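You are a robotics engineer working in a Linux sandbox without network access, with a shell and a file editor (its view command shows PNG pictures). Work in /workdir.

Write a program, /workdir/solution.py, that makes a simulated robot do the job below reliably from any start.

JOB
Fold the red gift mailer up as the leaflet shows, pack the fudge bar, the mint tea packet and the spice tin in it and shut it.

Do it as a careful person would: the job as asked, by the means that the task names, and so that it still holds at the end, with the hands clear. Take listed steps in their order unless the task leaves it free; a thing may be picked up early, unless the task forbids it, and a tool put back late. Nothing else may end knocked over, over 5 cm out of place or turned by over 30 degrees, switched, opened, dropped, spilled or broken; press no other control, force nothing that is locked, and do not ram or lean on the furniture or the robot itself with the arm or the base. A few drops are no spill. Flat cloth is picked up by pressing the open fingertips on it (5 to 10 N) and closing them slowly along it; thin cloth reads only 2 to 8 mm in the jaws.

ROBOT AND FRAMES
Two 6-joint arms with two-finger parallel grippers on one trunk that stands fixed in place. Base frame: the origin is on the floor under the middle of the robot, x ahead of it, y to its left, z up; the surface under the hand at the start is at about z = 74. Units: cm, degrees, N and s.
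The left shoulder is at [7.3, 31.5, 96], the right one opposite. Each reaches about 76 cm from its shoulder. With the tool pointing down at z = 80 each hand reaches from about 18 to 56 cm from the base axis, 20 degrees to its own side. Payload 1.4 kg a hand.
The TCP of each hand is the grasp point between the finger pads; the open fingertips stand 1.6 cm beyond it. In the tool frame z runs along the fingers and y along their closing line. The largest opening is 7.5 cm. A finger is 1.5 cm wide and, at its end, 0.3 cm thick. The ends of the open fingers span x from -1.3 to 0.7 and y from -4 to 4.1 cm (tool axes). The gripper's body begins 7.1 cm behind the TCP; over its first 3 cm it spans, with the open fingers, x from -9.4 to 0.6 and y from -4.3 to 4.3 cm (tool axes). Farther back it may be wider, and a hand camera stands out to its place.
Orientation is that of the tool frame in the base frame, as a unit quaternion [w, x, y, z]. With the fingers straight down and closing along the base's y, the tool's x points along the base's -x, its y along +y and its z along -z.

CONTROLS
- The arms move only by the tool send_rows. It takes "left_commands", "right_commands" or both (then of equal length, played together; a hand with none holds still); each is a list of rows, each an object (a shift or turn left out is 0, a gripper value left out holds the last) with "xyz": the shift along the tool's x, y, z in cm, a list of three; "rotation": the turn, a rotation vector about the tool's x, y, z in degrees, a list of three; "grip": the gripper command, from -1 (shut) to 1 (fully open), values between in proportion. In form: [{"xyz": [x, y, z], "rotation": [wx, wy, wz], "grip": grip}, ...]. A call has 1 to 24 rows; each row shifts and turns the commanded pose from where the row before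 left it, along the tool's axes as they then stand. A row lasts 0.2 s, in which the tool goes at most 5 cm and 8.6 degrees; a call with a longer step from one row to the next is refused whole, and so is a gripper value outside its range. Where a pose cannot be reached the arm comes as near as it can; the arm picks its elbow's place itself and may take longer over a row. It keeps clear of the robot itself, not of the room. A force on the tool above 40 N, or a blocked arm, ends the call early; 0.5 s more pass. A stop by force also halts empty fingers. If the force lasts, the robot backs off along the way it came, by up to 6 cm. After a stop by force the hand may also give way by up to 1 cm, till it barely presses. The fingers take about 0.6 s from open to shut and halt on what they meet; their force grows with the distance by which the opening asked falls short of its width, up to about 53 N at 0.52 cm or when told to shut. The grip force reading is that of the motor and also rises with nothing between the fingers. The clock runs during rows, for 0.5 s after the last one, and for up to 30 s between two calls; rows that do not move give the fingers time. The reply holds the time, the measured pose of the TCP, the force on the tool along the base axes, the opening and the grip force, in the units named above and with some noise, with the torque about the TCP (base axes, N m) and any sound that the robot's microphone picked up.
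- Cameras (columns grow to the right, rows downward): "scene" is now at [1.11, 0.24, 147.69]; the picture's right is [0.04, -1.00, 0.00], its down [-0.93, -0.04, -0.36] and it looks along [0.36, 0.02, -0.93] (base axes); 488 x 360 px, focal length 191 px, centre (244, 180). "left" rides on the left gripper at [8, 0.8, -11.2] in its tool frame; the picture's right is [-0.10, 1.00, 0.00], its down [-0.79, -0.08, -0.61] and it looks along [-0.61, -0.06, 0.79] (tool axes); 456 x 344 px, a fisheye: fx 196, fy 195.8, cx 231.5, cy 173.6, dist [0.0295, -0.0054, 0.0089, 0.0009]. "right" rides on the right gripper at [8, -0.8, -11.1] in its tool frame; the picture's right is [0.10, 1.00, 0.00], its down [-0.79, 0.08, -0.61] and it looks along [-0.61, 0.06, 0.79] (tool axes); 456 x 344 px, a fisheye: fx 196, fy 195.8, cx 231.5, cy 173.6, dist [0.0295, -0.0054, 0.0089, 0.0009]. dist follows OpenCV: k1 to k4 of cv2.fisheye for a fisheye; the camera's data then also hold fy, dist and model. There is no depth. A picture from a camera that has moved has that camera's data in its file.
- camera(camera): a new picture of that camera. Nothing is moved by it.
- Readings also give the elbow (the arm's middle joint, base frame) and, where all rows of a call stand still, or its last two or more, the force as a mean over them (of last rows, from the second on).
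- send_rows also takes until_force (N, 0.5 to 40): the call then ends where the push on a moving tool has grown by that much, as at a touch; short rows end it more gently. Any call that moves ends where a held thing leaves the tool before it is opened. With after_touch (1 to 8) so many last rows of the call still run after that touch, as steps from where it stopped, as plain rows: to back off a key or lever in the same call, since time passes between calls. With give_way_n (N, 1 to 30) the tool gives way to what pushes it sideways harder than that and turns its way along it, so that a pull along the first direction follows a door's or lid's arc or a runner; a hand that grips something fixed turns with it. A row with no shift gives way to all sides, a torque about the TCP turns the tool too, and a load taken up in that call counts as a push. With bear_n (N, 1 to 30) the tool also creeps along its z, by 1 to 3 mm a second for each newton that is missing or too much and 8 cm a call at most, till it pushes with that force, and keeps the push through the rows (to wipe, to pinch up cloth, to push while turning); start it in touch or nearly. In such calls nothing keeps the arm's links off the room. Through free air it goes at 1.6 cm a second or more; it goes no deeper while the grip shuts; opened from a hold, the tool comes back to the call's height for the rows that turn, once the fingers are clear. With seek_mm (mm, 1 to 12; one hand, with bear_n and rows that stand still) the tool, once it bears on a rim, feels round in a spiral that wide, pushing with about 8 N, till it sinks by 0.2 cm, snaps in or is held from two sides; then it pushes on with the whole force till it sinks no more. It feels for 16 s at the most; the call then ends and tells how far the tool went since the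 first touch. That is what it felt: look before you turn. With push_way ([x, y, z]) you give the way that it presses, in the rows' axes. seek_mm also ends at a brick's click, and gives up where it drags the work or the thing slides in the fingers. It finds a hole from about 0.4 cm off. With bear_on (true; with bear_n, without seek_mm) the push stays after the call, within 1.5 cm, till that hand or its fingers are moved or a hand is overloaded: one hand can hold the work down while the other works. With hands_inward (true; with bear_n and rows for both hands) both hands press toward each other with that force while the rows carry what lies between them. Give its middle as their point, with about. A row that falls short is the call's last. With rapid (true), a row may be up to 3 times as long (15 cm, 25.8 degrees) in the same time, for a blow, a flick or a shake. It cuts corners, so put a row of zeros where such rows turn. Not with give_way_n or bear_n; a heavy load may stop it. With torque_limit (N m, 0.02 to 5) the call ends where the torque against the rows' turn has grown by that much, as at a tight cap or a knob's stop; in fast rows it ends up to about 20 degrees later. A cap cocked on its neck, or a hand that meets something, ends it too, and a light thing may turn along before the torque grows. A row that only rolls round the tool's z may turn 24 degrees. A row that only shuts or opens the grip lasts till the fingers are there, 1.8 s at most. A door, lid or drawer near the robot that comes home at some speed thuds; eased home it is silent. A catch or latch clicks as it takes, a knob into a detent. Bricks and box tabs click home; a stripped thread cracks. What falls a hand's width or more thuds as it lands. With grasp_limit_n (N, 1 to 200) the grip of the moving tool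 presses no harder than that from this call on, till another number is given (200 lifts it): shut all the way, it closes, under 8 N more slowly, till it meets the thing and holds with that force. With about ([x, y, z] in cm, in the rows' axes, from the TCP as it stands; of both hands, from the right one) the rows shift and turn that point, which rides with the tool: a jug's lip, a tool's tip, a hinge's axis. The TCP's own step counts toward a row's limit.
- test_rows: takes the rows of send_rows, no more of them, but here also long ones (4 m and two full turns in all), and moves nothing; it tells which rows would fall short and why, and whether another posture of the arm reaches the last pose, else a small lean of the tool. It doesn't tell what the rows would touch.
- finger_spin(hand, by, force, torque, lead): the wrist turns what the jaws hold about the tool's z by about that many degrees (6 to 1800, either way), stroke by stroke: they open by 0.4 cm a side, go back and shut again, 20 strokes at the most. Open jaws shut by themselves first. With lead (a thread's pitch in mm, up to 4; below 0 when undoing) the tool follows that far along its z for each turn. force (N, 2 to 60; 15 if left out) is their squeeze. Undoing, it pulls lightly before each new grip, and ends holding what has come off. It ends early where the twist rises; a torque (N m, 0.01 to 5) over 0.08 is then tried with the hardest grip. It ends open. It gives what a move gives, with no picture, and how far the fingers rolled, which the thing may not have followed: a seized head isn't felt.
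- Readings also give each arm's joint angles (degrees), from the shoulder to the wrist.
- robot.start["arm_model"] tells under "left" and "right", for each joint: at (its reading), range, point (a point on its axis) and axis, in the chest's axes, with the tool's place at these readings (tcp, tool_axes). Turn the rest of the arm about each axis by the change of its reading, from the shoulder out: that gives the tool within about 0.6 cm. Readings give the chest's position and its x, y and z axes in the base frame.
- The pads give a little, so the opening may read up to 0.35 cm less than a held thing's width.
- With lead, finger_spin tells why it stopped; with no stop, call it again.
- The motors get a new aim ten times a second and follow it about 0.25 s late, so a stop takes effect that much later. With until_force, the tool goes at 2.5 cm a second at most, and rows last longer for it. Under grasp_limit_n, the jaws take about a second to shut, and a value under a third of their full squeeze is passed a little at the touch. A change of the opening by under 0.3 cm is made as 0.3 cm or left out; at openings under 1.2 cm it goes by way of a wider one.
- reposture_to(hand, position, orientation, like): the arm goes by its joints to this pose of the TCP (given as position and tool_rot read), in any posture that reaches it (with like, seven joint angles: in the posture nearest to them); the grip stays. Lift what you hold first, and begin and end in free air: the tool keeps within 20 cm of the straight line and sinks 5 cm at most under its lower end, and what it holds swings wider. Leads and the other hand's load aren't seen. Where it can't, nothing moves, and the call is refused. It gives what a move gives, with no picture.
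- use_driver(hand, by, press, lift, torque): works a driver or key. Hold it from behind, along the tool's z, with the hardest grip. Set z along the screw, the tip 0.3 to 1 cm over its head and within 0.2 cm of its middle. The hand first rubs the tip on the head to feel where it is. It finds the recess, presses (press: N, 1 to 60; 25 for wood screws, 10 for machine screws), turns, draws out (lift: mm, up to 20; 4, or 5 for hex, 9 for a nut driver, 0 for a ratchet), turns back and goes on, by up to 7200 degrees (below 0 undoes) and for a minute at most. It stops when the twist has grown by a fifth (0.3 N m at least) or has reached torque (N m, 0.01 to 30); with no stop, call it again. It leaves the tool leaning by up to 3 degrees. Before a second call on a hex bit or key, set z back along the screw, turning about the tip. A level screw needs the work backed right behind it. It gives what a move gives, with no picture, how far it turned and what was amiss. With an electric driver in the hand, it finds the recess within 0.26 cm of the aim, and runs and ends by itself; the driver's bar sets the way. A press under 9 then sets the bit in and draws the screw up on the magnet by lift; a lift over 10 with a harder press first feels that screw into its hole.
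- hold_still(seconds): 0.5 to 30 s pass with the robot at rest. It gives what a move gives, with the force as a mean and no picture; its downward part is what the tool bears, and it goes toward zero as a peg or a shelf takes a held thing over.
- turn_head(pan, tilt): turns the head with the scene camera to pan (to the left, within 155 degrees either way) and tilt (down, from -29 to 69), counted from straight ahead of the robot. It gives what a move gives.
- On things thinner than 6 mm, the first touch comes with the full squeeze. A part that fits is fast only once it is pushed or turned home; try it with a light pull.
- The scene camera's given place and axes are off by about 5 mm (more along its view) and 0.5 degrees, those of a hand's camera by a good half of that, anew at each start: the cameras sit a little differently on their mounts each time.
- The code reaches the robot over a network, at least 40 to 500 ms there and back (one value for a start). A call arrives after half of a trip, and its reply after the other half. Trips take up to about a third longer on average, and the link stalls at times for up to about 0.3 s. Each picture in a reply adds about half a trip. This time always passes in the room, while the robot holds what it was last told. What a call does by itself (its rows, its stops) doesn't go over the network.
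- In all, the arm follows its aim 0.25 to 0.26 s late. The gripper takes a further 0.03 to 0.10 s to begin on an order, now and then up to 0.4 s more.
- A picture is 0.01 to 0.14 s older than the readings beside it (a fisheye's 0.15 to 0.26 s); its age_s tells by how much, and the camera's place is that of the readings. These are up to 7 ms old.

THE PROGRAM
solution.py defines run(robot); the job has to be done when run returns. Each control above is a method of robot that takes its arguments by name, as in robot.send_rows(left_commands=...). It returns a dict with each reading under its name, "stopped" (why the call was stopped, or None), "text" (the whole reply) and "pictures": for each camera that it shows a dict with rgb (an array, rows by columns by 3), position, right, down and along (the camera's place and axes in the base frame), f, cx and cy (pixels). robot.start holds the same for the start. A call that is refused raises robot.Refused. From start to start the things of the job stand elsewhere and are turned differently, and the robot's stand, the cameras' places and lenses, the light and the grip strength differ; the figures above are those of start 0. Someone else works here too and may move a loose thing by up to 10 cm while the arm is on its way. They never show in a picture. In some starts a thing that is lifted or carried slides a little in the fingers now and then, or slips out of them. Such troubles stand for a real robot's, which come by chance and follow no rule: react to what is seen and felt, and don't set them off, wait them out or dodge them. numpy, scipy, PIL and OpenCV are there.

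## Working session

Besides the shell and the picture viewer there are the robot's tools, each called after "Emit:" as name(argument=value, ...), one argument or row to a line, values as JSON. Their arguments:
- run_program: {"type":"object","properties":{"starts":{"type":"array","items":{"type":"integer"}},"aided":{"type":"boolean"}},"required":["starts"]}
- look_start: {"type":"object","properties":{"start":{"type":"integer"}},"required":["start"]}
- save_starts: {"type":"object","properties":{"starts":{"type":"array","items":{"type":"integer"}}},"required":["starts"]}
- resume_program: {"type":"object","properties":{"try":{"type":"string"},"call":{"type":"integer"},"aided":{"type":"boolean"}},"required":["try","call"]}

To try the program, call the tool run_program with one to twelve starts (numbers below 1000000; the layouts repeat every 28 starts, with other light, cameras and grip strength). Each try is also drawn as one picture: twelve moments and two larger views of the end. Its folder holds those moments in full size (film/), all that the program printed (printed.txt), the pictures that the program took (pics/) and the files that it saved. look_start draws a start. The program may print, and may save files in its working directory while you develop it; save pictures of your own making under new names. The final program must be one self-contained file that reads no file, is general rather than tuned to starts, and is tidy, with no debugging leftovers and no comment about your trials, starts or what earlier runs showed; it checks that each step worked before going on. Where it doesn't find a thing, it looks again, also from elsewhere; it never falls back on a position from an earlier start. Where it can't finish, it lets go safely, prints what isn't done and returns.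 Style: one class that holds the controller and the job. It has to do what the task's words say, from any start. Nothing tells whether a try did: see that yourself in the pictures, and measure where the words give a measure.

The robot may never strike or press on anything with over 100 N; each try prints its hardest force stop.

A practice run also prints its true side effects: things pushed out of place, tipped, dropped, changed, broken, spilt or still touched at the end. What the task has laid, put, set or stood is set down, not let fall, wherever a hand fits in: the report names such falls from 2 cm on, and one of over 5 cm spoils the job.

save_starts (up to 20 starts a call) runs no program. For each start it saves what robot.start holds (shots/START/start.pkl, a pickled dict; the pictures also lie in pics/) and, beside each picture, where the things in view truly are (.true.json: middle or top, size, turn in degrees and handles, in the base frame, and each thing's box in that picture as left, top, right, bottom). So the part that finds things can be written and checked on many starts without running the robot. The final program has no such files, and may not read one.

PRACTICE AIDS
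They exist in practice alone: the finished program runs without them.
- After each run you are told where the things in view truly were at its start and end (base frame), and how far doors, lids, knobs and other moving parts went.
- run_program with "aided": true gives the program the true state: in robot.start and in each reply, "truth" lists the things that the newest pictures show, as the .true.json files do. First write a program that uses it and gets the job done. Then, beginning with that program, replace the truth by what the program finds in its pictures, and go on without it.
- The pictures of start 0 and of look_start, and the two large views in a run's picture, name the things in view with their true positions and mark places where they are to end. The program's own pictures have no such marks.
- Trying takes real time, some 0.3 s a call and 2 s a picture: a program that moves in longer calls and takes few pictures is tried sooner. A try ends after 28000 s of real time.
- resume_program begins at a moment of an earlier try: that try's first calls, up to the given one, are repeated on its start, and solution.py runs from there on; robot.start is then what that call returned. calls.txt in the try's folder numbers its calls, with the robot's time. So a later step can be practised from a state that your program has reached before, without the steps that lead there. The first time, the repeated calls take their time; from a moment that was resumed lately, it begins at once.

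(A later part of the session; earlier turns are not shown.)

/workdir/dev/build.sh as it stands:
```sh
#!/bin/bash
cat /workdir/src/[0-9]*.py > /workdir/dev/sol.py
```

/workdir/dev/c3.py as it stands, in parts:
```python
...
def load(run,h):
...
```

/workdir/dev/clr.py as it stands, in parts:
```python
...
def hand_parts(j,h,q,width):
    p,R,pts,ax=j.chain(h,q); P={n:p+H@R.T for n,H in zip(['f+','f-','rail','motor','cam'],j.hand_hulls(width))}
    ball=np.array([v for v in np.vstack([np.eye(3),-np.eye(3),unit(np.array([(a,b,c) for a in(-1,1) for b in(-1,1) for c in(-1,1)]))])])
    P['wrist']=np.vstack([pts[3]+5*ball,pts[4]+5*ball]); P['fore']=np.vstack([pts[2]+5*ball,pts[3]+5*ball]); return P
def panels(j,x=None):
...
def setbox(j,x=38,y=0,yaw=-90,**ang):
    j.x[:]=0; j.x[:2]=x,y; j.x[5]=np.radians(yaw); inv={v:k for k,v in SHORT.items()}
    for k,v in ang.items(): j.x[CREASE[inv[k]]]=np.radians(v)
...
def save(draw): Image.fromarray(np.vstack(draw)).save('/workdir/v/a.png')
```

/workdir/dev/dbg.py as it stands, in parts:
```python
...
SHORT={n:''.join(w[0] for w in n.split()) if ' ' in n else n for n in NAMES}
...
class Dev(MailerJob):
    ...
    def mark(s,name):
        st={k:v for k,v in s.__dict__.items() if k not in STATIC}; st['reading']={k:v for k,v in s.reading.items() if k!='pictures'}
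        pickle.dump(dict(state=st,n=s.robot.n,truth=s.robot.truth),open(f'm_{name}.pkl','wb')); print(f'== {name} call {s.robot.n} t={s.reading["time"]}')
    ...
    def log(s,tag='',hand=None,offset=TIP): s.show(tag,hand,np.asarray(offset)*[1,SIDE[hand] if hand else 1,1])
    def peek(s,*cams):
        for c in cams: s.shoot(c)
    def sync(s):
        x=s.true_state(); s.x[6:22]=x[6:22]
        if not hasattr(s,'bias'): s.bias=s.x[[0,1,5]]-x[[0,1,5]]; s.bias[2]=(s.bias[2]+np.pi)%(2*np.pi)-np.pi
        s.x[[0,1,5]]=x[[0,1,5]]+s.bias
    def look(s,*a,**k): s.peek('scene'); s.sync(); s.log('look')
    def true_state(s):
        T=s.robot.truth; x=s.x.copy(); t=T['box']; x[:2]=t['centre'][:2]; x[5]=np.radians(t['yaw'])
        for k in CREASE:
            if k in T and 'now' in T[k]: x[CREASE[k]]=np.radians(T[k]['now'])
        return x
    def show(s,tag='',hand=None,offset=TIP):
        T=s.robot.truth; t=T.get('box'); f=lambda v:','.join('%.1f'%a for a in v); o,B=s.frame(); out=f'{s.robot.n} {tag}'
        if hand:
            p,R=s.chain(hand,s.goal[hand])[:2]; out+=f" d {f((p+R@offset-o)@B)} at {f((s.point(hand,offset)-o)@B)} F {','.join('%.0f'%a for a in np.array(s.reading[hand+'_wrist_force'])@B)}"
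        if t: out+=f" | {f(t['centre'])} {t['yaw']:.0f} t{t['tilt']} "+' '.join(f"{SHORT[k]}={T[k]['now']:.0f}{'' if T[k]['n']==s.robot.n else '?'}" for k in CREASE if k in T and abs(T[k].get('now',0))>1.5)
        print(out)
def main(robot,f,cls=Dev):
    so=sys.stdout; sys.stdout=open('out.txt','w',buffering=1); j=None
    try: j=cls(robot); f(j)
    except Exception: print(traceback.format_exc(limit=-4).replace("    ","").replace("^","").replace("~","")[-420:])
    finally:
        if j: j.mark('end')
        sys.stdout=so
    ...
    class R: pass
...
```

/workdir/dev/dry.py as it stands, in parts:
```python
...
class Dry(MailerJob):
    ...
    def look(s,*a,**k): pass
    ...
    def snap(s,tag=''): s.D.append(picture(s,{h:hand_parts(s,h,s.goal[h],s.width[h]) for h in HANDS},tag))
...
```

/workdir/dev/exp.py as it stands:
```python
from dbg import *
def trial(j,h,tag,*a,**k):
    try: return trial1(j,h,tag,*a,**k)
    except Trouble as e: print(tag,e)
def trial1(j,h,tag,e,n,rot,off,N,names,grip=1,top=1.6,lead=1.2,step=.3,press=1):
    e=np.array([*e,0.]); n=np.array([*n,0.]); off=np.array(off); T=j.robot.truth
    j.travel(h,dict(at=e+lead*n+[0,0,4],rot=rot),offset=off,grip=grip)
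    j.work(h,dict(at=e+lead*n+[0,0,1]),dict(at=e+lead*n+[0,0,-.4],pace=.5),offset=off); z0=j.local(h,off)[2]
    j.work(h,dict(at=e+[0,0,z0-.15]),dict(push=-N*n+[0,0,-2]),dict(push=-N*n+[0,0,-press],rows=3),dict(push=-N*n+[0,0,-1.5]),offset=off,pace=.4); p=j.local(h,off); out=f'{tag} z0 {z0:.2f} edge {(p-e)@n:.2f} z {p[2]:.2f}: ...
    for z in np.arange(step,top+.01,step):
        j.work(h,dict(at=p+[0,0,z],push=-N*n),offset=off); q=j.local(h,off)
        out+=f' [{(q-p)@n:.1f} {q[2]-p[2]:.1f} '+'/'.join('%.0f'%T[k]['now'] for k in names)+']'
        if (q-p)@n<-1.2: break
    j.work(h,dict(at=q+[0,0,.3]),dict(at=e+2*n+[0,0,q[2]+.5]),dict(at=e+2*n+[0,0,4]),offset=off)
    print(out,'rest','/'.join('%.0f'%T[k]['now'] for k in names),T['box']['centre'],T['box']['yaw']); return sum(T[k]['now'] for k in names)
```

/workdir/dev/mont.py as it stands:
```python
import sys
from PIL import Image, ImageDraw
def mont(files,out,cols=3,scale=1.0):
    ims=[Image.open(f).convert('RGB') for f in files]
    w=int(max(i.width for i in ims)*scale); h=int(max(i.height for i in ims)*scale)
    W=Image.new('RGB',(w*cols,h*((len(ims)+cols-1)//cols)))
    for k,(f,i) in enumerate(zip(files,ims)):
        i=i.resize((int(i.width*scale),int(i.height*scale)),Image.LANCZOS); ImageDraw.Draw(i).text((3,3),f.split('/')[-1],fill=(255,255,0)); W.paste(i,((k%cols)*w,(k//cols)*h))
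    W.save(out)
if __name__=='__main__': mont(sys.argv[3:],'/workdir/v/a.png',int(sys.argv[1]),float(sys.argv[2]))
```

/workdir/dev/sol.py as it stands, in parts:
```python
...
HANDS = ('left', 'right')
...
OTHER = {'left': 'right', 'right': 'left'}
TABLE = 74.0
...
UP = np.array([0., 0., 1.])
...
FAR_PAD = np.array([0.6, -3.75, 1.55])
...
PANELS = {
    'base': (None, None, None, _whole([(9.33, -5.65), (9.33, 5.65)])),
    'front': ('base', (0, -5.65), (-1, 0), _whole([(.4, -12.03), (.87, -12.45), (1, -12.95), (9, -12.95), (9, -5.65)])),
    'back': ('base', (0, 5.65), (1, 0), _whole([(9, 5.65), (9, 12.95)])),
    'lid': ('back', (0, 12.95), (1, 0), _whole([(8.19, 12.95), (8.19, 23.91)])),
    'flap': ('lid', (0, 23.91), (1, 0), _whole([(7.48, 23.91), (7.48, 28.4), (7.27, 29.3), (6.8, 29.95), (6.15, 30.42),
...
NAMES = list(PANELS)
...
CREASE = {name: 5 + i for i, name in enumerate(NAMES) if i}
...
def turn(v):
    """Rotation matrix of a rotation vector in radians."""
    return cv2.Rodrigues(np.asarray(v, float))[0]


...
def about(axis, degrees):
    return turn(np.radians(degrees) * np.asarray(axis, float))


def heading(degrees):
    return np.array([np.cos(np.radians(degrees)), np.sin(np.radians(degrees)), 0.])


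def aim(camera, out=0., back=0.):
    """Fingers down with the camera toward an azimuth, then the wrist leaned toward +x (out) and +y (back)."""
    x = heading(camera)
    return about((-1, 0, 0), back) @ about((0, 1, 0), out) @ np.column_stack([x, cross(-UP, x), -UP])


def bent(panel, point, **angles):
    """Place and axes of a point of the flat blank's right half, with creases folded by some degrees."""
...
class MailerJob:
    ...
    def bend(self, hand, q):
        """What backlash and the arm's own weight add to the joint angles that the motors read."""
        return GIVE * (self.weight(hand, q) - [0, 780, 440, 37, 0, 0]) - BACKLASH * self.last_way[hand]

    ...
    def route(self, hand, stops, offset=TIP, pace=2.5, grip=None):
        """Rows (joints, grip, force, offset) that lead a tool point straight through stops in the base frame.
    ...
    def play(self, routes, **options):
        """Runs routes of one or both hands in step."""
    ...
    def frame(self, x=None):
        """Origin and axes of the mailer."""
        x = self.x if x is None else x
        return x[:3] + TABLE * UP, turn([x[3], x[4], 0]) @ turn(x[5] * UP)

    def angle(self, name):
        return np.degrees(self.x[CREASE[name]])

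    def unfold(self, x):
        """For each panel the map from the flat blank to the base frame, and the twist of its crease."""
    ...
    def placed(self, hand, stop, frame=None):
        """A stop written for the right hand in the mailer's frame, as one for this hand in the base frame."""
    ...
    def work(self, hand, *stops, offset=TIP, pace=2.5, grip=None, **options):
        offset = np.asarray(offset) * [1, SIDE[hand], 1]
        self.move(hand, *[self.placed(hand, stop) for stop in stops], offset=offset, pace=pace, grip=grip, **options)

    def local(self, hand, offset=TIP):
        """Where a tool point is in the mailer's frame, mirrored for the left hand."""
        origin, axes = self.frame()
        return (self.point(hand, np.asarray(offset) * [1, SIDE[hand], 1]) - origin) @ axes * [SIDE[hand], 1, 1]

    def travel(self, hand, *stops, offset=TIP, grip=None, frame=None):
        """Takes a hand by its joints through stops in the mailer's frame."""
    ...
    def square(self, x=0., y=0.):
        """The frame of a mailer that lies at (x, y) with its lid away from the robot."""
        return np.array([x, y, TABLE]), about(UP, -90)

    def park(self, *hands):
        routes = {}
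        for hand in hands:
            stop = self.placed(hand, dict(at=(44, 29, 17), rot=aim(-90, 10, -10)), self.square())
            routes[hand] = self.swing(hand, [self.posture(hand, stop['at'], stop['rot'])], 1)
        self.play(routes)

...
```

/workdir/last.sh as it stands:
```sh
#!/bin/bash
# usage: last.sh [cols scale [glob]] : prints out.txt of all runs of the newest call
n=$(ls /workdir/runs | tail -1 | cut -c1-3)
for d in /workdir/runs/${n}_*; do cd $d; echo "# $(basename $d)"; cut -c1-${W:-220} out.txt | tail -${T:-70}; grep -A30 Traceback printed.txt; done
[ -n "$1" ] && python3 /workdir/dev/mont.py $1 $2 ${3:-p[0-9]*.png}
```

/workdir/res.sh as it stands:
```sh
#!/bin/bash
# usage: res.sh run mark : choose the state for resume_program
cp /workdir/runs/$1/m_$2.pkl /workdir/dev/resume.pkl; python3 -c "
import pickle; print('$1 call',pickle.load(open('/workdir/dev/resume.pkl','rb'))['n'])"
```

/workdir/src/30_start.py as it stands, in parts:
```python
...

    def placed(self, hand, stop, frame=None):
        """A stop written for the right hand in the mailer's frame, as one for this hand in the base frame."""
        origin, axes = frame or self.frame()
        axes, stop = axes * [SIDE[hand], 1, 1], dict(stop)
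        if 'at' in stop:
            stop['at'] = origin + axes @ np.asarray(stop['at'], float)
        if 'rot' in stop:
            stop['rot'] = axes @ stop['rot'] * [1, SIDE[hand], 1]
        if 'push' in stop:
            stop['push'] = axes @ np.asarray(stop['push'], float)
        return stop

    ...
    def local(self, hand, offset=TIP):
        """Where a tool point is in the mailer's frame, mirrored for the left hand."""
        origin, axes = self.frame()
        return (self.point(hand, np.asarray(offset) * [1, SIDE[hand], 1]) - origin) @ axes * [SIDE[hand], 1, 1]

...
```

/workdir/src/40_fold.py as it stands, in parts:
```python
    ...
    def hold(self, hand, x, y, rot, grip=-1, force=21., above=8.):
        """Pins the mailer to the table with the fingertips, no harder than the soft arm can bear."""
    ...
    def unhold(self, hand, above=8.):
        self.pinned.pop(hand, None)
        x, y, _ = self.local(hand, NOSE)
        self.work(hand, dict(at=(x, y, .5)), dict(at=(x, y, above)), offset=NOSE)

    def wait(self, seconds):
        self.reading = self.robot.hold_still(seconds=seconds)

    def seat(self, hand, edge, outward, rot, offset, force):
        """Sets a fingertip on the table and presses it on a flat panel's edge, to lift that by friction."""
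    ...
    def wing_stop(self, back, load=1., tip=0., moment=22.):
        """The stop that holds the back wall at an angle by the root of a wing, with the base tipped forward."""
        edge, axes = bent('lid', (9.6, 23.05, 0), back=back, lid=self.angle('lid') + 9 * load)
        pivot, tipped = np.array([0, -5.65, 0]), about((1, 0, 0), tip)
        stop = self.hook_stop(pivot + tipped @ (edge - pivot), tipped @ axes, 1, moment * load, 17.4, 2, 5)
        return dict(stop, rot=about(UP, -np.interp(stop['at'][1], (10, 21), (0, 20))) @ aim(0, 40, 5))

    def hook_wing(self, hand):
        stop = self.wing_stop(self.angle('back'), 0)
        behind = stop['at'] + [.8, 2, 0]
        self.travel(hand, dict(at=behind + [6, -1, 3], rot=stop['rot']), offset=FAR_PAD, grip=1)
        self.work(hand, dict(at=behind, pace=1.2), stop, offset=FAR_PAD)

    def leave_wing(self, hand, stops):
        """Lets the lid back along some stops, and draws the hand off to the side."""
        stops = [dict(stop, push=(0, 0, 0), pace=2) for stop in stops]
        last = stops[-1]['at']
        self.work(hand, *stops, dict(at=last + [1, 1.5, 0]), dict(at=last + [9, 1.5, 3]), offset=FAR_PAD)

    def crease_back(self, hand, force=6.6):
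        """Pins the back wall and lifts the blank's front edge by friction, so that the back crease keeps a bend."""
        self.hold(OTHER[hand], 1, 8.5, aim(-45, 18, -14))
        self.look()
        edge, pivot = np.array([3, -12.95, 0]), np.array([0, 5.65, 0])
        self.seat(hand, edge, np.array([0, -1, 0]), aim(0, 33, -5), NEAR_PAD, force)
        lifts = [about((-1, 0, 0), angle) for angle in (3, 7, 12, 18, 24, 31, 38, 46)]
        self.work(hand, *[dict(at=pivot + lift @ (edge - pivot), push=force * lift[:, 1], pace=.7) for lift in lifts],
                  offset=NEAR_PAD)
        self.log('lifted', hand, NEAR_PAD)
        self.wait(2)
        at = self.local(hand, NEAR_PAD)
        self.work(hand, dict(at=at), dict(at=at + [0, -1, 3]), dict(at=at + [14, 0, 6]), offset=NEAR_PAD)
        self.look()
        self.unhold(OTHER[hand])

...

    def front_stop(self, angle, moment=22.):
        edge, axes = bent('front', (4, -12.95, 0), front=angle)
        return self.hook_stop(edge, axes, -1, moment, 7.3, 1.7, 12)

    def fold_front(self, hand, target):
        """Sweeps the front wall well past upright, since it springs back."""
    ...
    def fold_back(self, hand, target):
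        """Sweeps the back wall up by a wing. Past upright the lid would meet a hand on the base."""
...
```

```bash
cd /workdir; python3 - <<'E'
p='src/40_fold.py'; s=open(p).read()
a=s.index("    def crease_back("); b=s.index("    def front_stop(")
s=s[:a]+'''    def crease_back(self, hand, force=6.):
        """Lifts the lid by friction on a wing's edge, so that its creases keep a bend."""
        self.hold(OTHER[hand], 0, -2.5, aim(0, 35))
        self.look()
        edge, outward = np.array([10.2, 22.66, 0]), heading(70.3)
        self.seat(hand, edge, outward, about(UP, -20) @ aim(0, 40, 5), FAR_PAD, force)
        path = [bent('lid', edge, back=angle, lid=.4 * angle) for angle in (2, 5, 9, 14, 20, 26, 32, 38)]
        self.work(hand, *[dict(at=at, push=-force * axes @ outward + axes[:, 2], pace=.7) for at, axes in path], offset=FAR_PAD)
        self.log('lifted', hand, FAR_PAD)
        self.wait(3)
        at = self.local(hand, FAR_PAD)
        self.work(hand, dict(at=at + [0, 1, 0]), dict(at=at + [4, 2, 0]), dict(at=at + [12, 0, 2]), offset=FAR_PAD)
        self.look()
        self.unhold(OTHER[hand])

    def crease_front(self, hand):
        """Pins the front wall and tips the rest of the blank up, so that the front crease keeps a bend."""
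        self.hold(OTHER[hand], 0, -7.8, aim(0, 25))
        self.look()
        back = self.angle('back')
        self.hook_wing(hand)
        self.work(hand, self.wing_stop(back + 8, .5), *[self.wing_stop(back + 16, 1, tip, 16) for tip in range(0, 46, 9)],
                  offset=FAR_PAD)
        self.log('tipped', hand, FAR_PAD)
        self.wait(4)
        self.work(hand, self.wing_stop(back + 8, .5, 25, 16), offset=FAR_PAD)
        self.unhold(OTHER[hand])
        self.leave_wing(hand, [self.wing_stop(back, 0, tip) for tip in (15, 7, 0)])
        self.log('down', hand, FAR_PAD)

'''+s[b:]
s=s.replace("(9.6, 23.05, 0)","(9.9, 22.85, 0)")
open(p,'w').write(s)
E
bash dev/build.sh; cat > solution.py <<'E'
import sys; sys.path.insert(0,'/workdir/dev')
from exp import *
def job(j):
    j.look(); rot=aim(0,5); goal=j.square(36.4,1.4)
    for h in HANDS:
        j.travel(h,dict(at=(20.5,7,6),rot=rot),grip=-1); j.work(h,dict(at=(20.5,7,.8)),dict(at=(20.5,7,0),pace=.4),dict(push=(0,0,-4),rows=2))
    j.play({h:j.route(h,[j.placed(h,dict(at=(20.5,5.5,0),push=(0,-1,-4),rot=rot,pace=.5,rows=20),goal)]) for h in HANDS})
    j.play({h:j.route(h,[j.placed(h,dict(at=(20.5,9,1)),goal),j.placed(h,dict(at=(20.5,9,9)),goal)]) for h in HANDS}); j.park(*HANDS)
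    j.look(); j.mark('placed')
    j.crease_back('right'); j.look(); j.mark('a')
    j.crease_front('right'); j.look(); j.mark('b')
    j.fold_front('right',134); j.mark('c')
    j.fold_back('right',100); j.mark('d')
    j.fold_back('right',135); j.look(); j.mark('e')
def run(robot): main(robot,job)
E
./res.sh 035_start12 placed
```

```text
035_start12 call 44
```

Emit:
resume_program(
  try="035_start12",
  call=44,
  aided=true,
)

```text
start 12: the program ran to its end; ended at 262 s after 68 calls; force stops 0; side effects: none; picture: runs/037_start12/film.png
truly, at the start (base frame, cm): red gift mailer middle [42.2, 1.8, 74.1], turned -96.0 degrees; fudge bar middle [56.1, 19.9, 74.9], turned 15.0 degrees; red gift mailer inside top [42.6, 1.8, 74.3], turned -96.0 degrees; mint tea packet middle [46.1, 33.8, 74.9], turned 78.0 degrees; spice tin middle [44.4, -36.0, 74.9], turned -123.0 degrees; red gift mailer right front ear middle [31.9, -8.7, 74.1], turned to -0.0 degrees (shut 90.0, open 0.0); red gift mailer right wall top middle [40.5, -15.1, 74.1], turned to 0.0 degrees (shut 90.0, open 0.0); red gift mailer right outer wall middle [40.9, -11.1, 74.1], turned to -0.0 degrees (shut 90.0, open 0.0); red gift mailer right inner wall middle [40.1, -19.0, 74.1], turned to 0.0 degrees (shut 90.0, open 0.0); red gift mailer front wall middle [33.0, 2.8, 74.1], turned to -0.0 degrees (shut 90.0, open 0.0); red gift mailer right back ear middle [50.1, -10.6, 74.1], turned to 0.0 degrees (shut 90.0, open 0.0); red gift mailer back wall middle [51.5, 0.8, 74.1], turned to -0.0 degrees (shut 90.0, open 0.0); red gift mailer left front ear middle [34.3, 14.2, 74.1], turned to -0.0 degrees (shut 90.0, open 0.0); red gift mailer right lid wing middle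 [59.4, -11.0, 74.1], turned to 0.0 degrees (shut 90.0, open 0.0); red gift mailer left outer wall middle [43.6, 14.7, 74.1], turned to -0.0 degrees (shut 90.0, open 0.0); red gift mailer lid middle [60.6, -0.1, 74.1], turned to -0.0 degrees (shut 90.0, open 0.0)
truly, at the end (base frame, cm): red gift mailer middle [37.5, 0.9, 74.1], turned -100.0 degrees; fudge bar middle [56.2, 19.9, 74.9], turned 15.0 degrees; red gift mailer inside top [37.9, 0.8, 74.3], turned -100.0 degrees; mint tea packet middle [46.1, 33.8, 74.9], turned 78.0 degrees; spice tin middle [44.4, -36.0, 74.9], turned -123.0 degrees; red gift mailer right lid wing middle [43.7, -11.3, 86.6], turned to 1.5 degrees (shut 90.0, open 0.0); red gift mailer left inner wall middle [41.2, 21.5, 74.1], turned to 0.1 degrees (shut 90.0, open 0.0); red gift mailer left wall top middle [40.5, 17.6, 74.2], turned to -0.1 degrees (shut 90.0, open 0.0); red gift mailer left lid wing middle [47.7, 10.1, 86.6], turned to -0.0 degrees (shut 90.0, open 0.0); red gift mailer left back ear middle [45.9, 11.1, 77.6], turned to -1.3 degrees (shut 90.0, open 0.0); red gift mailer left outer wall middle [39.8, 13.7, 74.2], turned to 0.0 degrees (shut 90.0, open 0.0); red gift mailer left front ear middle [30.5, 13.9, 74.2], turned to 0.0 degrees (shut 90.0, open 0.0); red gift mailer right back ear middle [41.8, -11.6, 77.6], turned to -1.3 degrees (shut 90.0, open 0.0); red gift mailer tuck flap middle [47.5, -0.9, 95.2], turned to -0.6 degrees (shut 90.0, open 0.0); red gift mailer lid middle [45.8, -0.6, 86.6], turned to 1.3 degrees (shut 90.0, open 0.0); red gift mailer right inner wall middle [33.8, -19.7, 74.2], turned to 0.0 degrees (shut 90.0, open 0.0)
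truly, parts that move: red gift mailer right front ear turns from 90 (shut) to 0 (open) degrees: -0 at the start, -0 to -0 on the way, 0 at the end; red gift mailer right wall top turns from 90 (shut) to 0 (open) degrees: 0 at the start, 0 to 0 on the way, -0 at the end; red gift mailer right outer wall turns from 90 (shut) to 0 (open) degrees: -0 at the start, -0 to -0 on the way, 0 at the end; red gift mailer right inner wall turns from 90 (shut) to 0 (open) degrees: 0 at the start, 0 to 0 on the way, 0 at the end; red gift mailer front wall turns from 90 (shut) to 0 (open) degrees: -0 at the start, -0 to 0.2 on the way, 0.2 at the end; red gift mailer right back ear turns from 90 (shut) to 0 (open) degrees: 0 at the start, -1.3 to 0 on the way, -1.3 at the end; red gift mailer back wall turns from 90 (shut) to 0 (open) degrees: -0 at the start, -0 to 82.9 on the way, 39.6 at the end; red gift mailer left front ear turns from 90 (shut) to 0 (open) degrees: -0 at the start, -0 to -0 on the way, 0 at the end
```

```bash
cd /workdir; W=200 ./last.sh 2 1.5
```

```text
# 037_start12
45 look | 40.3,1.4,74.2 -90 t0 
53 look | 38.7,1.4,74.2 -89 t0 
== placed call 53 t=102.2
55 hold 17 d -0.0,-2.5,0.3 at -0.0,-3.3,0.3 F -1,0,22 | 38.8,1.3,74.1 -89 t0 
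56 look | 38.8,1.3,74.1 -89 t0 
58 seated d 10.2,22.7,-0.0 at 9.5,22.3,0.0 F 2,4,0 | 38.8,1.3,74.1 -89 t0 
60 lifted d 10.2,17.3,12.3 at 9.6,17.3,11.9 F -0,13,3 | 38.8,1.3,74.1 -89 t0 back=36 lid=14 rw=6
63 look | 38.8,1.3,74.1 -89 t0 back=11 lid=14?
65 look | 38.9,1.3,75.2 -89 t10 back=11 lid=14?
== a call 65 t=133.1
67 hold 21 d -0.0,-7.8,0.3 at -0.8,-9.0,0.2 F -2,-1,27 | 38.8,1.4,74.2 -89 t0 back=12 lid=14?
68 look | 38.8,1.4,74.2 -89 t0 back=12 lid=14?
72 tipped d 9.9,3.8,22.9 at 10.0,3.0,22.7 F -1,7,3 | 38.8,1.4,74.2 -89 t0 back=10
76 down d 18.9,23.1,6.7 at 19.3,23.5,6.7 F 1,1,-3 | 38.9,1.4,75.1 -89 t9 back=10 lid=-2
77 look | 38.9,1.4,75.1 -89 t9 back=10 lid=-2
== b call 77 t=164.4
79 hold 21 d -4.0,3.6,0.3 at -4.6,3.2,-0.1 F -1,1,22 | 38.8,1.3,74.1 -89 t0 back=10 lid=-2
80 look | 38.8,1.3,74.1 -89 t0 back=10 lid=-2
83 over d 4.0,-1.9,4.3 at 4.3,0.0,4.2 F 3,-6,2 | 38.9,1.3,74.1 -89 t0 back=10 lid=-2
84 held d 4.0,-1.9,4.3 at 4.2,0.2,4.3 F 3,-5,1 | 38.9,1.3,74.1 -89 t0 back=10 lid=-2
86 look | 38.9,1.3,74.1 -89 t0 back=10 lid=-2
== c call 87 t=197.4
89 hold 18 d -4.0,-1.5,0.3 at -4.3,-2.4,0.2 F -0,0,24 | 39.0,1.3,74.1 -89 t0 back=11
90 look | 39.0,1.3,74.1 -89 t0 back=11
NOTE 94 the left forearm leant on something, up to 4 N 
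94 over d 9.9,2.1,14.9 at 10.9,4.4,15.4 F 1,9,2 | 38.1,0.9,74.1 -96 t0 back=83 lid=6 rw=8
96 look | 38.1,0.9,74.1 -96 t0 back=83 lid=6 rw=8
NOTE 97 the left forearm leant on something, up to 6 N 
98 look | 37.5,0.9,74.1 -100 t0 back=40 lid=6?
== d call 99 t=226.8
101 hold 26 d -20.6,-0.0,0.3 at -20.7,-0.0,-0.0 F 3,1,27 | 37.5,0.9,74.2 -100 t0 back=40
102 look | 37.5,0.9,74.2 -100 t0 back=40
106 over d 9.9,-5.9,10.0 at 10.3,-6.0,9.9 F -0,6,1 | 37.5,0.9,74.2 -100 t0 back=40? lid=9 rw=6
108 look | 37.5,0.9,74.2 -100 t0 back=40? lid=9 lbe=-2 rw=6
110 look | 37.5,0.9,74.2 -100 t0 back=40?
112 look | 37.5,0.9,74.1 -100 t0 back=40?
== e call 112 t=261.4
== end call 112 t=261.4
```

```bash
cd /workdir/runs/037_start12; ls film p0* | head -50; python3 /workdir/dev/mont.py 2 1.5 p096_scene.png p108_scene.png
```

```text
p045_scene.pkl
p045_scene.png
p053_scene.pkl
p053_scene.png
p056_scene.pkl
p056_scene.png
p063_scene.pkl
p063_scene.png
p065_scene.pkl
p065_scene.png
p068_scene.pkl
p068_scene.png
p077_scene.pkl
p077_scene.png
p080_scene.pkl
p080_scene.png
p086_scene.pkl
p086_scene.png
p090_scene.pkl
p090_scene.png
p096_scene.pkl
p096_scene.png
p098_scene.pkl
p098_scene.png

film:
00_79s.png
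01_86s.png
02_99s.png
03_110s.png
04_131s.png
05_148s.png
06_165s.png
07_194s.png
08_213s.png
09_234s.png
10_254s.png
11_262s.png
```

View /workdir/v/a.png

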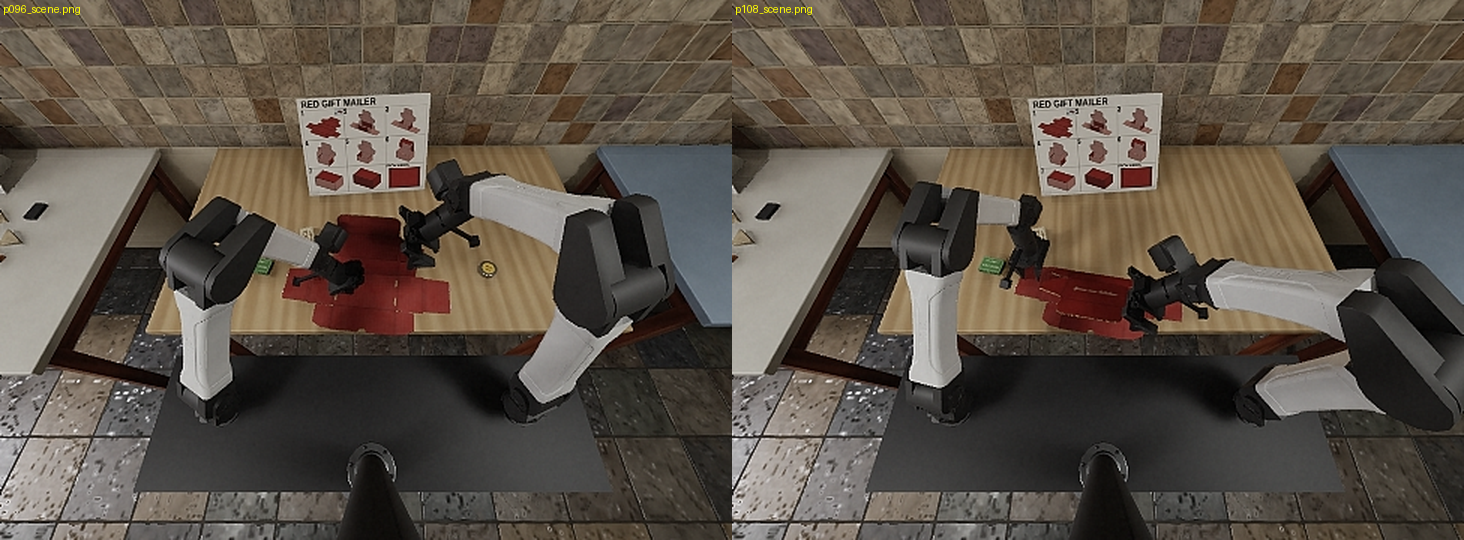

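```bash
cd /workdir/runs/037_start12; python3 /workdir/dev/mont.py 2 1.0 film/08_213s.png film/10_254s.png; python3 -c "
import pickle,numpy as np
np.set_printoptions(precision=1,suppress=True)
s=pickle.load(open('/workdir/shots/12/start.pkl','rb')); m=s['arm_model']['left']
for k in m: print(k,np.array(m[k]))
"
```

```text
at [-40.3  23.8   0.   82.1  73.5  90.4 -39.6]
range [[-148.  173.]
 [ -88.  118.]
 [   0.    0.]
 [   2.  175.]
 [ -88.   88.]
 [   2.  178.]
 [-118.  118.]]
point [[ 6.  30.  -4.1]
 [ 7.5 31.3  0. ]
 [ 7.5 31.3  0. ]
 [15.7 38.2 24.2]
 [34.9 54.5 23.2]
 [38.  57.1 15.9]
 [35.  54.5 12.3]]
axis [[ 0.   0.  -1. ]
 [-0.6  0.8  0. ]
 [ 0.   0.   0. ]
 [-0.6  0.8  0. ]
 [-0.6  0.8  0. ]
 [ 0.8  0.6  0. ]
 [-0.  -0.   1. ]]
slides [False False False False False False False]
tcp [30.6 54.7 -0.8]
tool_axes [[-1. -0. -0.]
 [-0.  1.  0.]
 [ 0.  0. -1.]]
```

View /workdir/v/a.png

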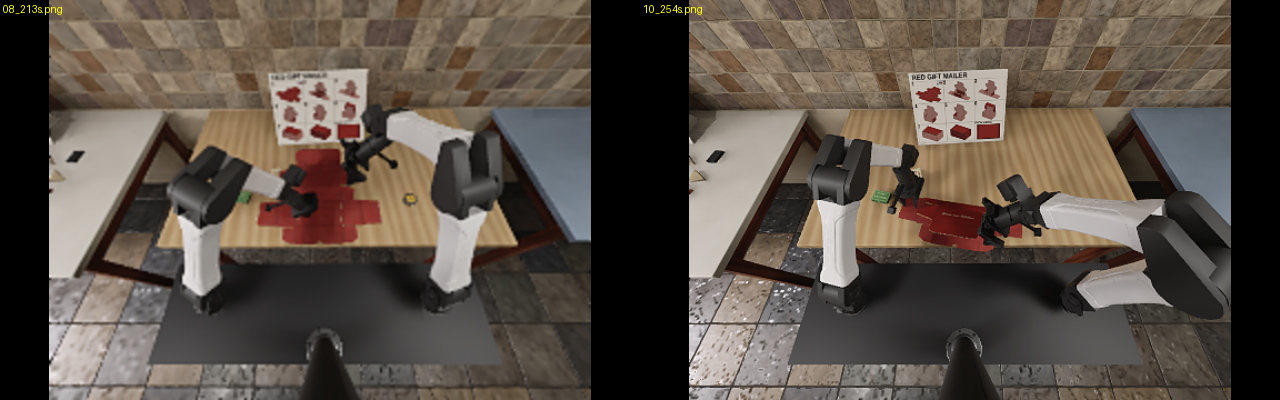

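```bash
cd /workdir/runs/037_start12; python3 - <<'E'
import pickle
for n in ('056','063','068','077','108'):
    d=pickle.load(open(f'p{n}_scene.pkl','rb')); print(n,[k for k,v in d['truth'].items() if v['n']==d['n']]); 
print(d['truth']['lid'])
E
cat pics/*108*scene.json 2>/dev/null| head -c 600; ls pics | head -20
```

```text
056 ['box', 'fudge bar', 'inside', 'mint tea packet', 'spice tin', 'right front ear', 'right top', 'right outer', 'front', 'right back ear', 'back', 'left front ear', 'left outer', 'left inner', 'left top', 'left back ear']
063 ['box', 'fudge bar', 'inside', 'mint tea packet', 'spice tin', 'right front ear', 'right top', 'right outer', 'front', 'right back ear', 'back', 'left front ear', 'right wing', 'left outer', 'left top', 'left back ear']
068 ['box', 'fudge bar', 'inside', 'mint tea packet', 'spice tin', 'right front ear', 'right top', 'right outer', 'front', 'right back ear', 'back', 'left front ear', 'right wing', 'left outer', 'left top', 'left back ear']
077 ['box', 'fudge bar', 'inside', 'mint tea packet', 'spice tin', 'right front ear', 'right top', 'right outer', 'front', 'right back ear', 'back', 'left front ear', 'right wing', 'left outer', 'lid', 'left top']
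108 ['box', 'fudge bar', 'inside', 'mint tea packet', 'spice tin', 'right front ear', 'right outer', 'left front ear', 'right wing', 'left outer', 'lid', 'left inner', 'left top', 'left back ear', 'left wing', 'flap']
{'name': 'red gift mailer lid', 'centre': [33.5, 1.6, 82.4], 'moves': 'turns', 'axis': [-0.18, -0.98, 0.0], 'pivot': [37.9, 0.8, 79.2], 'now': 8.8, 'shut_open': [90.0, 0.0], 'n': 108}
058_scene.json
058_scene.png
059_scene.json
059_scene.png
070_scene.json
070_scene.png
074_scene.json
074_scene.png
083_scene.json
083_scene.png
085_scene.json
085_scene.png
088_scene.json
088_scene.png
099_scene.json
099_scene.png
102_scene.json
102_scene.png
110_scene.json
110_scene.png
```

```bash
cd /workdir; python3 - <<'E'
p='dev/dbg.py'; s=open(p).read()
a=s.index("    def true_state(s):"); b=s.index("    def show(")
s=s[:a]+'''    def true_state(s):
        from scipy.optimize import least_squares
        T={k:t for k,t in s.robot.truth.items() if t['n']==s.robot.n}; T['box']=s.robot.truth['box']; x=getattr(s,'tx',s.x).copy(); t=T['box']; x[:2]=t['centre'][:2]; x[5]=np.radians(t['yaw']); x[2:5]=0
        for k in CREASE:
            if k in T and 'now' in T[k]: x[CREASE[k]]=np.radians(T[k]['now'])
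        def res(d):
            y=x.copy(); y[:22]+=d; R,S,_=s.unfold(y); o=[d[:6]*[1,1,.1,1,1,10],[d[CREASE[k]]*(100 if k in T else .05) for k in CREASE]]
            for i,n in enumerate(NAMES):
                k='box' if i==0 else n
                if k in T:
                    P=np.array(PANELS[n][3]); o.append(R[i]@np.r_[(P.min(0)+P.max(0))/2,.15]+S[i]-T[k]['centre'])
            return np.concatenate(o)
        x[:22]+=least_squares(res,np.zeros(22),loss='soft_l1',f_scale=.2,max_nfev=15).x; s.tx=x; kids={k:[n for i,n in enumerate(NAMES) if s.moved_by[i,NAMES.index(k)]] for k in CREASE}
        s.stale={k for k in CREASE if not any(n in T for n in kids[k])}; return x
'''+s[b:]
a=s.index("        if t: out+="); b=s.index("        print(out)\ndef main")
s=s[:a]+'''        if t: x=np.degrees(s.true_state()); out+=f" | {f(t['centre'])} {t['yaw']:.0f} t{t['tilt']} "+' '.join(f"{SHORT[k]}={x[CREASE[k]]:.0f}{'?' if k in s.stale else ''}" for k in CREASE if abs(x[CREASE[k]])>1.5)
'''+s[b:]
s=s.replace("s.x[6:22]=x[6:22]\n","s.x[6:22]=x[6:22]; s.x[3:5]=x[3:5]*(np.hypot(*x[3:5])>.03); s.x[2]=x[2]*(np.hypot(*x[3:5])>.03)\n")
open(p,'w').write(s)
p='src/30_start.py'; s=open(p).read()
s=s.replace("origin, axes = frame or self.frame()","origin, axes = frame or self.ground()").replace('''mirrored for the left hand."""
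        origin, axes = self.frame()''','''mirrored for the left hand."""
        origin, axes = self.ground()''')
s=s.replace('''    def placed(self''','''    def ground(self):
        """The mailer's frame as it would lie flat on the table."""
        return np.array([*self.x[:2], TABLE]), turn(self.x[5] * UP)

    def placed(self''')
open(p,'w').write(s)
E
bash dev/build.sh; cat > solution.py <<'E'
import sys; sys.path.insert(0,'/workdir/dev')
from exp import *
def job(j):
    j.crease_front('right'); j.look(); j.mark('b')
    j.fold_front('right',134); j.mark('c')
    j.fold_back('right',72); j.mark('d')
    j.fold_back('right',138); j.look(); j.mark('e')
def run(robot): main(robot,job)
E
./res.sh 037_start12 a
```

```text
037_start12 call 65
```

Emit:
resume_program(
  try="037_start12",
  call=65,
  aided=true,
)

```text
start 12: the program ran to its end; ended at 267 s after 47 calls; force stops 0; side effects: none; picture: runs/038_start12/film.png
truly, at the start (base frame, cm): red gift mailer middle [42.2, 1.8, 74.1], turned -96.0 degrees; fudge bar middle [56.1, 19.9, 74.9], turned 15.0 degrees; red gift mailer inside top [42.6, 1.8, 74.3], turned -96.0 degrees; mint tea packet middle [46.1, 33.8, 74.9], turned 78.0 degrees; spice tin middle [44.4, -36.0, 74.9], turned -123.0 degrees; red gift mailer right front ear middle [31.9, -8.7, 74.1], turned to -0.0 degrees (shut 90.0, open 0.0); red gift mailer right wall top middle [40.5, -15.1, 74.1], turned to 0.0 degrees (shut 90.0, open 0.0); red gift mailer right outer wall middle [40.9, -11.1, 74.1], turned to -0.0 degrees (shut 90.0, open 0.0); red gift mailer right inner wall middle [40.1, -19.0, 74.1], turned to 0.0 degrees (shut 90.0, open 0.0); red gift mailer front wall middle [33.0, 2.8,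 74.1], turned to -0.0 degrees (shut 90.0, open 0.0); red gift mailer right back ear middle [50.1, -10.6, 74.1], turned to 0.0 degrees (shut 90.0, open 0.0); red gift mailer back wall middle [51.5, 0.8, 74.1], turned to -0.0 degrees (shut 90.0, open 0.0); red gift mailer left front ear middle [34.3, 14.2, 74.1], turned to -0.0 degrees (shut 90.0, open 0.0); red gift mailer right lid wing middle [59.4, -11.0, 74.1], turned to 0.0 degrees (shut 90.0, open 0.0); red gift mailer left outer wall middle [43.6, 14.7, 74.1], turned to -0.0 degrees (shut 90.0, open 0.0); red gift mailer lid middle [60.6, -0.1, 74.1], turned to -0.0 degrees (shut 90.0, open 0.0)
truly, at the end (base frame, cm): red gift mailer middle [37.1, 1.5, 74.1], turned -91.0 degrees; fudge bar middle [56.2, 19.9, 74.9], turned 15.0 degrees; red gift mailer inside top [37.5, 1.5, 74.3], turned -91.0 degrees; mint tea packet middle [46.1, 33.8, 74.9], turned 78.0 degrees; spice tin middle [44.4, -36.0, 74.9], turned -123.0 degrees; red gift mailer right lid wing middle [45.0, -9.5, 86.7], turned to 1.5 degrees (shut 90.0, open 0.0); red gift mailer left inner wall middle [37.4, 22.5, 74.1], turned to 0.1 degrees (shut 90.0, open 0.0); red gift mailer left wall top middle [37.3, 18.5, 74.2], turned to -0.1 degrees (shut 90.0, open 0.0); red gift mailer left lid wing middle [45.4, 12.3, 86.7], turned to -0.0 degrees (shut 90.0, open 0.0); red gift mailer left back ear middle [43.7, 13.0, 77.6], turned to -1.0 degrees (shut 90.0, open 0.0); red gift mailer left outer wall middle [37.3, 14.5, 74.2], turned to 0.0 degrees (shut 90.0, open 0.0); red gift mailer left front ear middle [31.0, 13.1, 77.6], turned to -1.1 degrees (shut 90.0, open 0.0); red gift mailer right back ear middle [43.3, -10.1, 77.6], turned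 to -1.0 degrees (shut 90.0, open 0.0); red gift mailer tuck flap middle [46.8, 1.4, 95.3], turned to 0.2 degrees (shut 90.0, open 0.0); red gift mailer right inner wall middle [36.8, -19.4, 74.2], turned to -0.0 degrees (shut 90.0, open 0.0); red gift mailer right wall top middle [36.9, -15.4, 74.2], turned to -0.0 degrees (shut 90.0, open 0.0)
truly, parts that move: red gift mailer right front ear turns from 90 (shut) to 0 (open) degrees: -0 at the start, -3.8 to -0 on the way, -1.1 at the end; red gift mailer right wall top turns from 90 (shut) to 0 (open) degrees: 0 at the start, 0 to 0 on the way, -0 at the end; red gift mailer right outer wall turns from 90 (shut) to 0 (open) degrees: -0 at the start, -0 to 3.9 on the way, 0 at the end; red gift mailer right inner wall turns from 90 (shut) to 0 (open) degrees: 0 at the start, 0 to 0 on the way, -0 at the end; red gift mailer front wall turns from 90 (shut) to 0 (open) degrees: -0 at the start, -0 to 136.7 on the way, 80.4 at the end; red gift mailer right back ear turns from 90 (shut) to 0 (open) degrees: 0 at the start, -1 to 0 on the way, -1 at the end; red gift mailer back wall turns from 90 (shut) to 0 (open) degrees: -0 at the start, -0 to 70.2 on the way, 32.3 at the end; red gift mailer left front ear turns from 90 (shut) to 0 (open) degrees: -0 at the start, -3.8 to -0 on the way, -1.1 at the end
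```

```bash
cd /workdir; W=200 ./last.sh
```

```text
# 038_start12
67 hold 21 d -0.0,-7.8,0.3 at -0.7,-8.9,0.2 F -0,-1,27 | 38.8,1.3,74.2 -89 t0 back=12 lid=-2
68 look | 38.8,1.3,74.2 -89 t0 back=12 lid=-2
72 tipped d 9.9,6.2,22.8 at 10.1,6.3,22.6 F -0,9,2 | 37.7,1.3,77.6 -89 t37 front=37 back=39 lid=7 lo=4 rw=2 ro=4
76 down d 18.9,23.9,4.1 at 19.3,24.4,4.4 F -0,5,-2 | 37.1,1.6,75.3 -91 t12 front=18 back=13
77 look | 37.1,1.6,75.3 -91 t12 front=18 back=13
== b call 77 t=165.6
79 hold 21 d -4.0,3.7,-0.1 at -4.6,3.5,-0.5 F 1,-3,21 | 37.0,1.6,74.1 -91 t0 front=18 back=13 lid=-2
80 look | 37.0,1.6,74.1 -91 t0 front=18 back=13 lid=-2
83 over d 4.0,-1.9,4.3 at 4.3,-2.0,4.3 F 5,-9,6 | 37.0,1.6,74.1 -91 t0 front=135 back=13 lid=-2
84 held d 4.0,-1.9,4.3 at 4.3,-1.9,4.2 F 4,-9,5 | 37.0,1.6,74.1 -91 t0 front=137 back=13 lid=-2 lfe=-4 rfe=-4
86 look | 37.0,1.6,74.1 -91 t0 front=80 back=13 lid=-2
== c call 87 t=199.9
89 hold 19 d -4.0,-1.5,0.3 at -4.4,-2.5,0.2 F -1,-1,23 | 37.1,1.5,74.1 -91 t0 front=81 back=13 lid=-2?
90 look | 37.1,1.5,74.1 -91 t0 front=81 back=13 lid=-2?
94 over d 9.9,9.7,14.8 at 10.0,10.2,15.1 F 0,9,0 | 37.1,1.5,74.1 -91 t0 front=81 back=70 lid=8 rw=3
96 look | 37.1,1.5,74.1 -91 t0 front=81 back=70 lid=8 rw=3
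98 look | 37.1,1.5,74.1 -91 t0 front=81 back=32
== d call 99 t=228.3
101 hold 26 d -20.6,-0.0,0.3 at -20.8,-0.0,0.0 F 2,2,26 | 37.1,1.5,74.2 -91 t0 front=80 back=32
102 look | 37.1,1.5,74.2 -91 t0 front=80 back=32
106 over d 9.9,-6.4,9.4 at 10.1,-6.3,9.4 F -1,6,1 | 37.1,1.5,74.2 -91 t0 front=80 back=136 lid=11 lbe=-2 rw=8
108 look | 37.1,1.5,74.2 -91 t0 front=80 back=137 lid=10 lbe=-4 rw=8
110 look | 37.1,1.5,74.2 -91 t0 front=81 back=78
112 look | 37.1,1.5,74.1 -91 t0 front=81 back=78
== e call 112 t=266.1
== end call 112 t=266.1
```

```bash
cd /workdir; python3 - <<'E'
p='dev/clr.py'; s=open(p).read()
s=s.replace("P['wrist']=np.vstack([pts[3]+5*ball,pts[4]+5*ball]);","P['wrist']=np.vstack([pts[3]+4.5*ball,pts[4]+4*ball,pts[4]+2.5*ax[4]+4*ball]);")
open(p,'w').write(s)
p='src/40_fold.py'; s=open(p).read()
s+='''
    # ---------------------------------------------------------------- ears and sides

    def hold_inside(self, hand, x=3.5):
        self.travel(hand, dict(at=(x + 14, -3, 14), rot=aim(-90, 16, -14)), grip=-1)
        self.hold(hand, x, -1.2, aim(-90, 16, -14), above=11)

    def ear_stop(self, wall, angle, force=1.8):
        side = -1 if wall == 'front' else 1
        at, axes = bent(wall + '_ear', (12.9, side * 9.4, -.6), **{wall: self.angle(wall), wall + '_ear': angle})
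        yaw = np.interp(angle, (60, 150), (0, -32) if wall == 'back' else (0, -6))
        return dict(at=at, rot=about(UP, yaw) @ aim(-90, 68), push=force * axes[:, 2], pace=1)

    def fold_ear(self, hand, wall, target=150):
        """Pokes an ear round, well into the box, since it springs back."""
        start = self.angle(f'{hand} {wall} ear')
        first = self.ear_stop(wall, start - 22, 0)
        self.travel(hand, dict(first, at=first['at'] + [7, 0, 3]), grip=-1)
        self.work(hand, dict(first, pace=1.5), *[self.ear_stop(wall, angle) for angle in np.linspace(start, target, 11)])
        self.log('over', hand)
        self.wait(6)
        stops = [dict(self.ear_stop(wall, angle, 0), pace=2) for angle in np.linspace(target - 20, 75, 4)]
        self.work(hand, *stops, dict(at=stops[-1]['at'] + [9, 0, 3]))
        self.log('left', hand)
'''
open(p,'w').write(s)
E
bash dev/build.sh; cat > dev/d1.py <<'E'
from dry import *
j=Dry(); setbox(j,37.1,1.5,-91,front=81,back=78)
j.hold_inside('left'); j.snap()
j.ignore=('rbe',); j.fold_ear('right','back'); setbox(j,37.1,1.5,-91,front=81,back=78,rbe=90); j.ignore=('rfe',)
j.fold_ear('right','front'); setbox(j,37.1,1.5,-91,front=81,back=78,rbe=90,rfe=90)
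j.work('right',j.ear_stop('front',100),j.ear_stop('front',150)); j.snap()
j.park('right'); j.unhold('left',11); j.park('left'); j.hold_inside('right'); j.ignore=('lbe',); j.fold_ear('left','back')
save(j.D)
E
cd dev; python3 d1.py
```

```text
l 8: 
l 5: 
l 10: l:rail/lw 0.6@4-9; l:rail/lid 0.8@4-9
  -- hold 19
r 10: 
r+l 28: r:cam/rfe 0.8@27-27
  -- over
r+l 12: 
  -- left
r 4: 
r+l 28: r:rail/rfe 0.5@27-27
  -- over
r+l 8: 
  -- left
r+l 16: 
r 15: 
l 9: l:rail/lw 0.6@0-2; l:rail/lid 0.8@0-2
l 13: 
r 9: 
r 5: 
r 10: r:rail/rfe 0.0@4-9; r:rail/rw 0.6@4-9; r:rail/lid 0.8@4-9
  -- hold 18
l 9: 
l+r 28: l:cam/lfe 0.8@27-27
  -- over
l+r 12: 
  -- left
```

```bash
cd /workdir; sed -i 's/rot=aim(-90, 16, -14)), grip=-1)/rot=aim(-90, 7, -15)), grip=-1)/; s/self.hold(hand, x, -1.2, aim(-90, 16, -14), above=11)/self.hold(hand, x, -1.6, aim(-90, 7, -15), above=11)/' src/40_fold.py; bash dev/build.sh; cd dev; python3 d1.py | tail -12; cd ..; cat > solution.py <<'E'
import sys; sys.path.insert(0,'/workdir/dev')
from exp import *
def job(j):
    j.hold_inside('left'); j.look()
    j.fold_ear('right','back'); j.mark('a')
    j.fold_ear('right','front'); j.peek('right'); j.look(); j.mark('b')
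def run(robot): main(robot,job)
E
./res.sh 038_start12 e
```

```text
r 15: 
l 10: 
l 13: 
r 9: 
r 5: 
r 11: r:rail/rfe 0.1@4-10
  -- hold 21
l 9: 
l+r 28: l:cam/lfe 0.8@27-27
  -- over
l+r 12: 
  -- left
038_start12 call 112
```

Emit:
resume_program(
  try="038_start12",
  call=112,
  aided=true,
)

```text
start 12: the program ran to its end; ended at 314 s after 16 calls; force stops 0; side effects: treats is still touched; picture: runs/039_start12/film.png
truly, at the start (base frame, cm): red gift mailer middle [42.2, 1.8, 74.1], turned -96.0 degrees; fudge bar middle [56.1, 19.9, 74.9], turned 15.0 degrees; red gift mailer inside top [42.6, 1.8, 74.3], turned -96.0 degrees; mint tea packet middle [46.1, 33.8, 74.9], turned 78.0 degrees; spice tin middle [44.4, -36.0, 74.9], turned -123.0 degrees; red gift mailer right front ear middle [31.9, -8.7, 74.1], turned to -0.0 degrees (shut 90.0, open 0.0); red gift mailer right wall top middle [40.5, -15.1, 74.1], turned to 0.0 degrees (shut 90.0, open 0.0); red gift mailer right outer wall middle [40.9, -11.1, 74.1], turned to -0.0 degrees (shut 90.0, open 0.0); red gift mailer right inner wall middle [40.1, -19.0, 74.1], turned to 0.0 degrees (shut 90.0, open 0.0); red gift mailer front wall middle [33.0, 2.8, 74.1], turned to -0.0 degrees (shut 90.0, open 0.0); red gift mailer right back ear middle [50.1, -10.6, 74.1], turned to 0.0 degrees (shut 90.0, open 0.0); red gift mailer back wall middle [51.5, 0.8, 74.1], turned to -0.0 degrees (shut 90.0, open 0.0); red gift mailer left front ear middle [34.3, 14.2, 74.1], turned to -0.0 degrees (shut 90.0, open 0.0); red gift mailer right lid wing middle [59.4, -11.0, 74.1], turned to 0.0 degrees (shut 90.0, open 0.0); red gift mailer left outer wall middle [43.6, 14.7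, 74.1], turned to -0.0 degrees (shut 90.0, open 0.0); red gift mailer lid middle [60.6, -0.1, 74.1], turned to -0.0 degrees (shut 90.0, open 0.0)
truly, at the end (base frame, cm): red gift mailer middle [37.1, 1.5, 74.1], turned -91.0 degrees; red gift mailer inside top [37.5, 1.5, 74.3], turned -91.0 degrees; spice tin middle [44.4, -36.0, 74.9], turned -123.0 degrees; red gift mailer front wall middle [29.9, 1.6, 77.4], turned to 64.5 degrees (shut 90.0, open 0.0); red gift mailer right inner wall middle [36.8, -19.4, 74.2], turned to 0.0 degrees (shut 90.0, open 0.0); red gift mailer left front ear middle [30.1, 13.2, 77.3], turned to -1.1 degrees (shut 90.0, open 0.0); red gift mailer left outer wall middle [37.3, 14.5, 74.2], turned to 0.0 degrees (shut 90.0, open 0.0); red gift mailer right wall top middle [36.9, -15.4, 74.2], turned to -0.0 degrees (shut 90.0, open 0.0); red gift mailer back wall middle [44.7, 1.4, 77.3], turned to 58.5 degrees (shut 90.0, open 0.0); red gift mailer right outer wall middle [36.9, -11.5, 74.2], turned to 0.0 degrees (shut 90.0, open 0.0); red gift mailer left back ear middle [44.8, 13.0, 77.1], turned to -1.0 degrees (shut 90.0, open 0.0); red gift mailer right front ear middle [32.1, -7.7, 78.4], turned to 81.8 degrees (shut 90.0, open 0.0); red gift mailer left wall top middle [37.4, 18.5, 74.2], turned to -0.1 degrees (shut 90.0, open 0.0); red gift mailer right back ear middle [42.4, -8.1, 78.4], turned to 76.2 degrees (shut 90.0, open 0.0); red gift mailer left inner wall middle [37.4, 22.4, 74.1], turned to 0.1 degrees (shut 90.0, open 0.0); red gift mailer lid middle [49.4, 1.4, 85.1], turned to 0.4 degrees (shut 90.0, open 0.0)
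truly, parts that move: red gift mailer right front ear turns from 90 (shut) to 0 (open) degrees: -0 at the start, -3.8 to 141 on the way, 81.8 at the end; red gift mailer right wall top turns from 90 (shut) to 0 (open) degrees: 0 at the start, 0 to 0 on the way, -0 at the end; red gift mailer right outer wall turns from 90 (shut) to 0 (open) degrees: -0 at the start, -0 to 3.9 on the way, 0 at the end; red gift mailer right inner wall turns from 90 (shut) to 0 (open) degrees: 0 at the start, 0 to 0 on the way, 0 at the end; red gift mailer front wall turns from 90 (shut) to 0 (open) degrees: -0 at the start, -0 to 136.7 on the way, 64.5 at the end; red gift mailer right back ear turns from 90 (shut) to 0 (open) degrees: 0 at the start, -1 to 130.2 on the way, 76.2 at the end; red gift mailer back wall turns from 90 (shut) to 0 (open) degrees: -0 at the start, -0 to 78.3 on the way, 58.5 at the end; red gift mailer left front ear turns from 90 (shut) to 0 (open) degrees: -0 at the start, -3.8 to -0 on the way, -1.1 at the end
```

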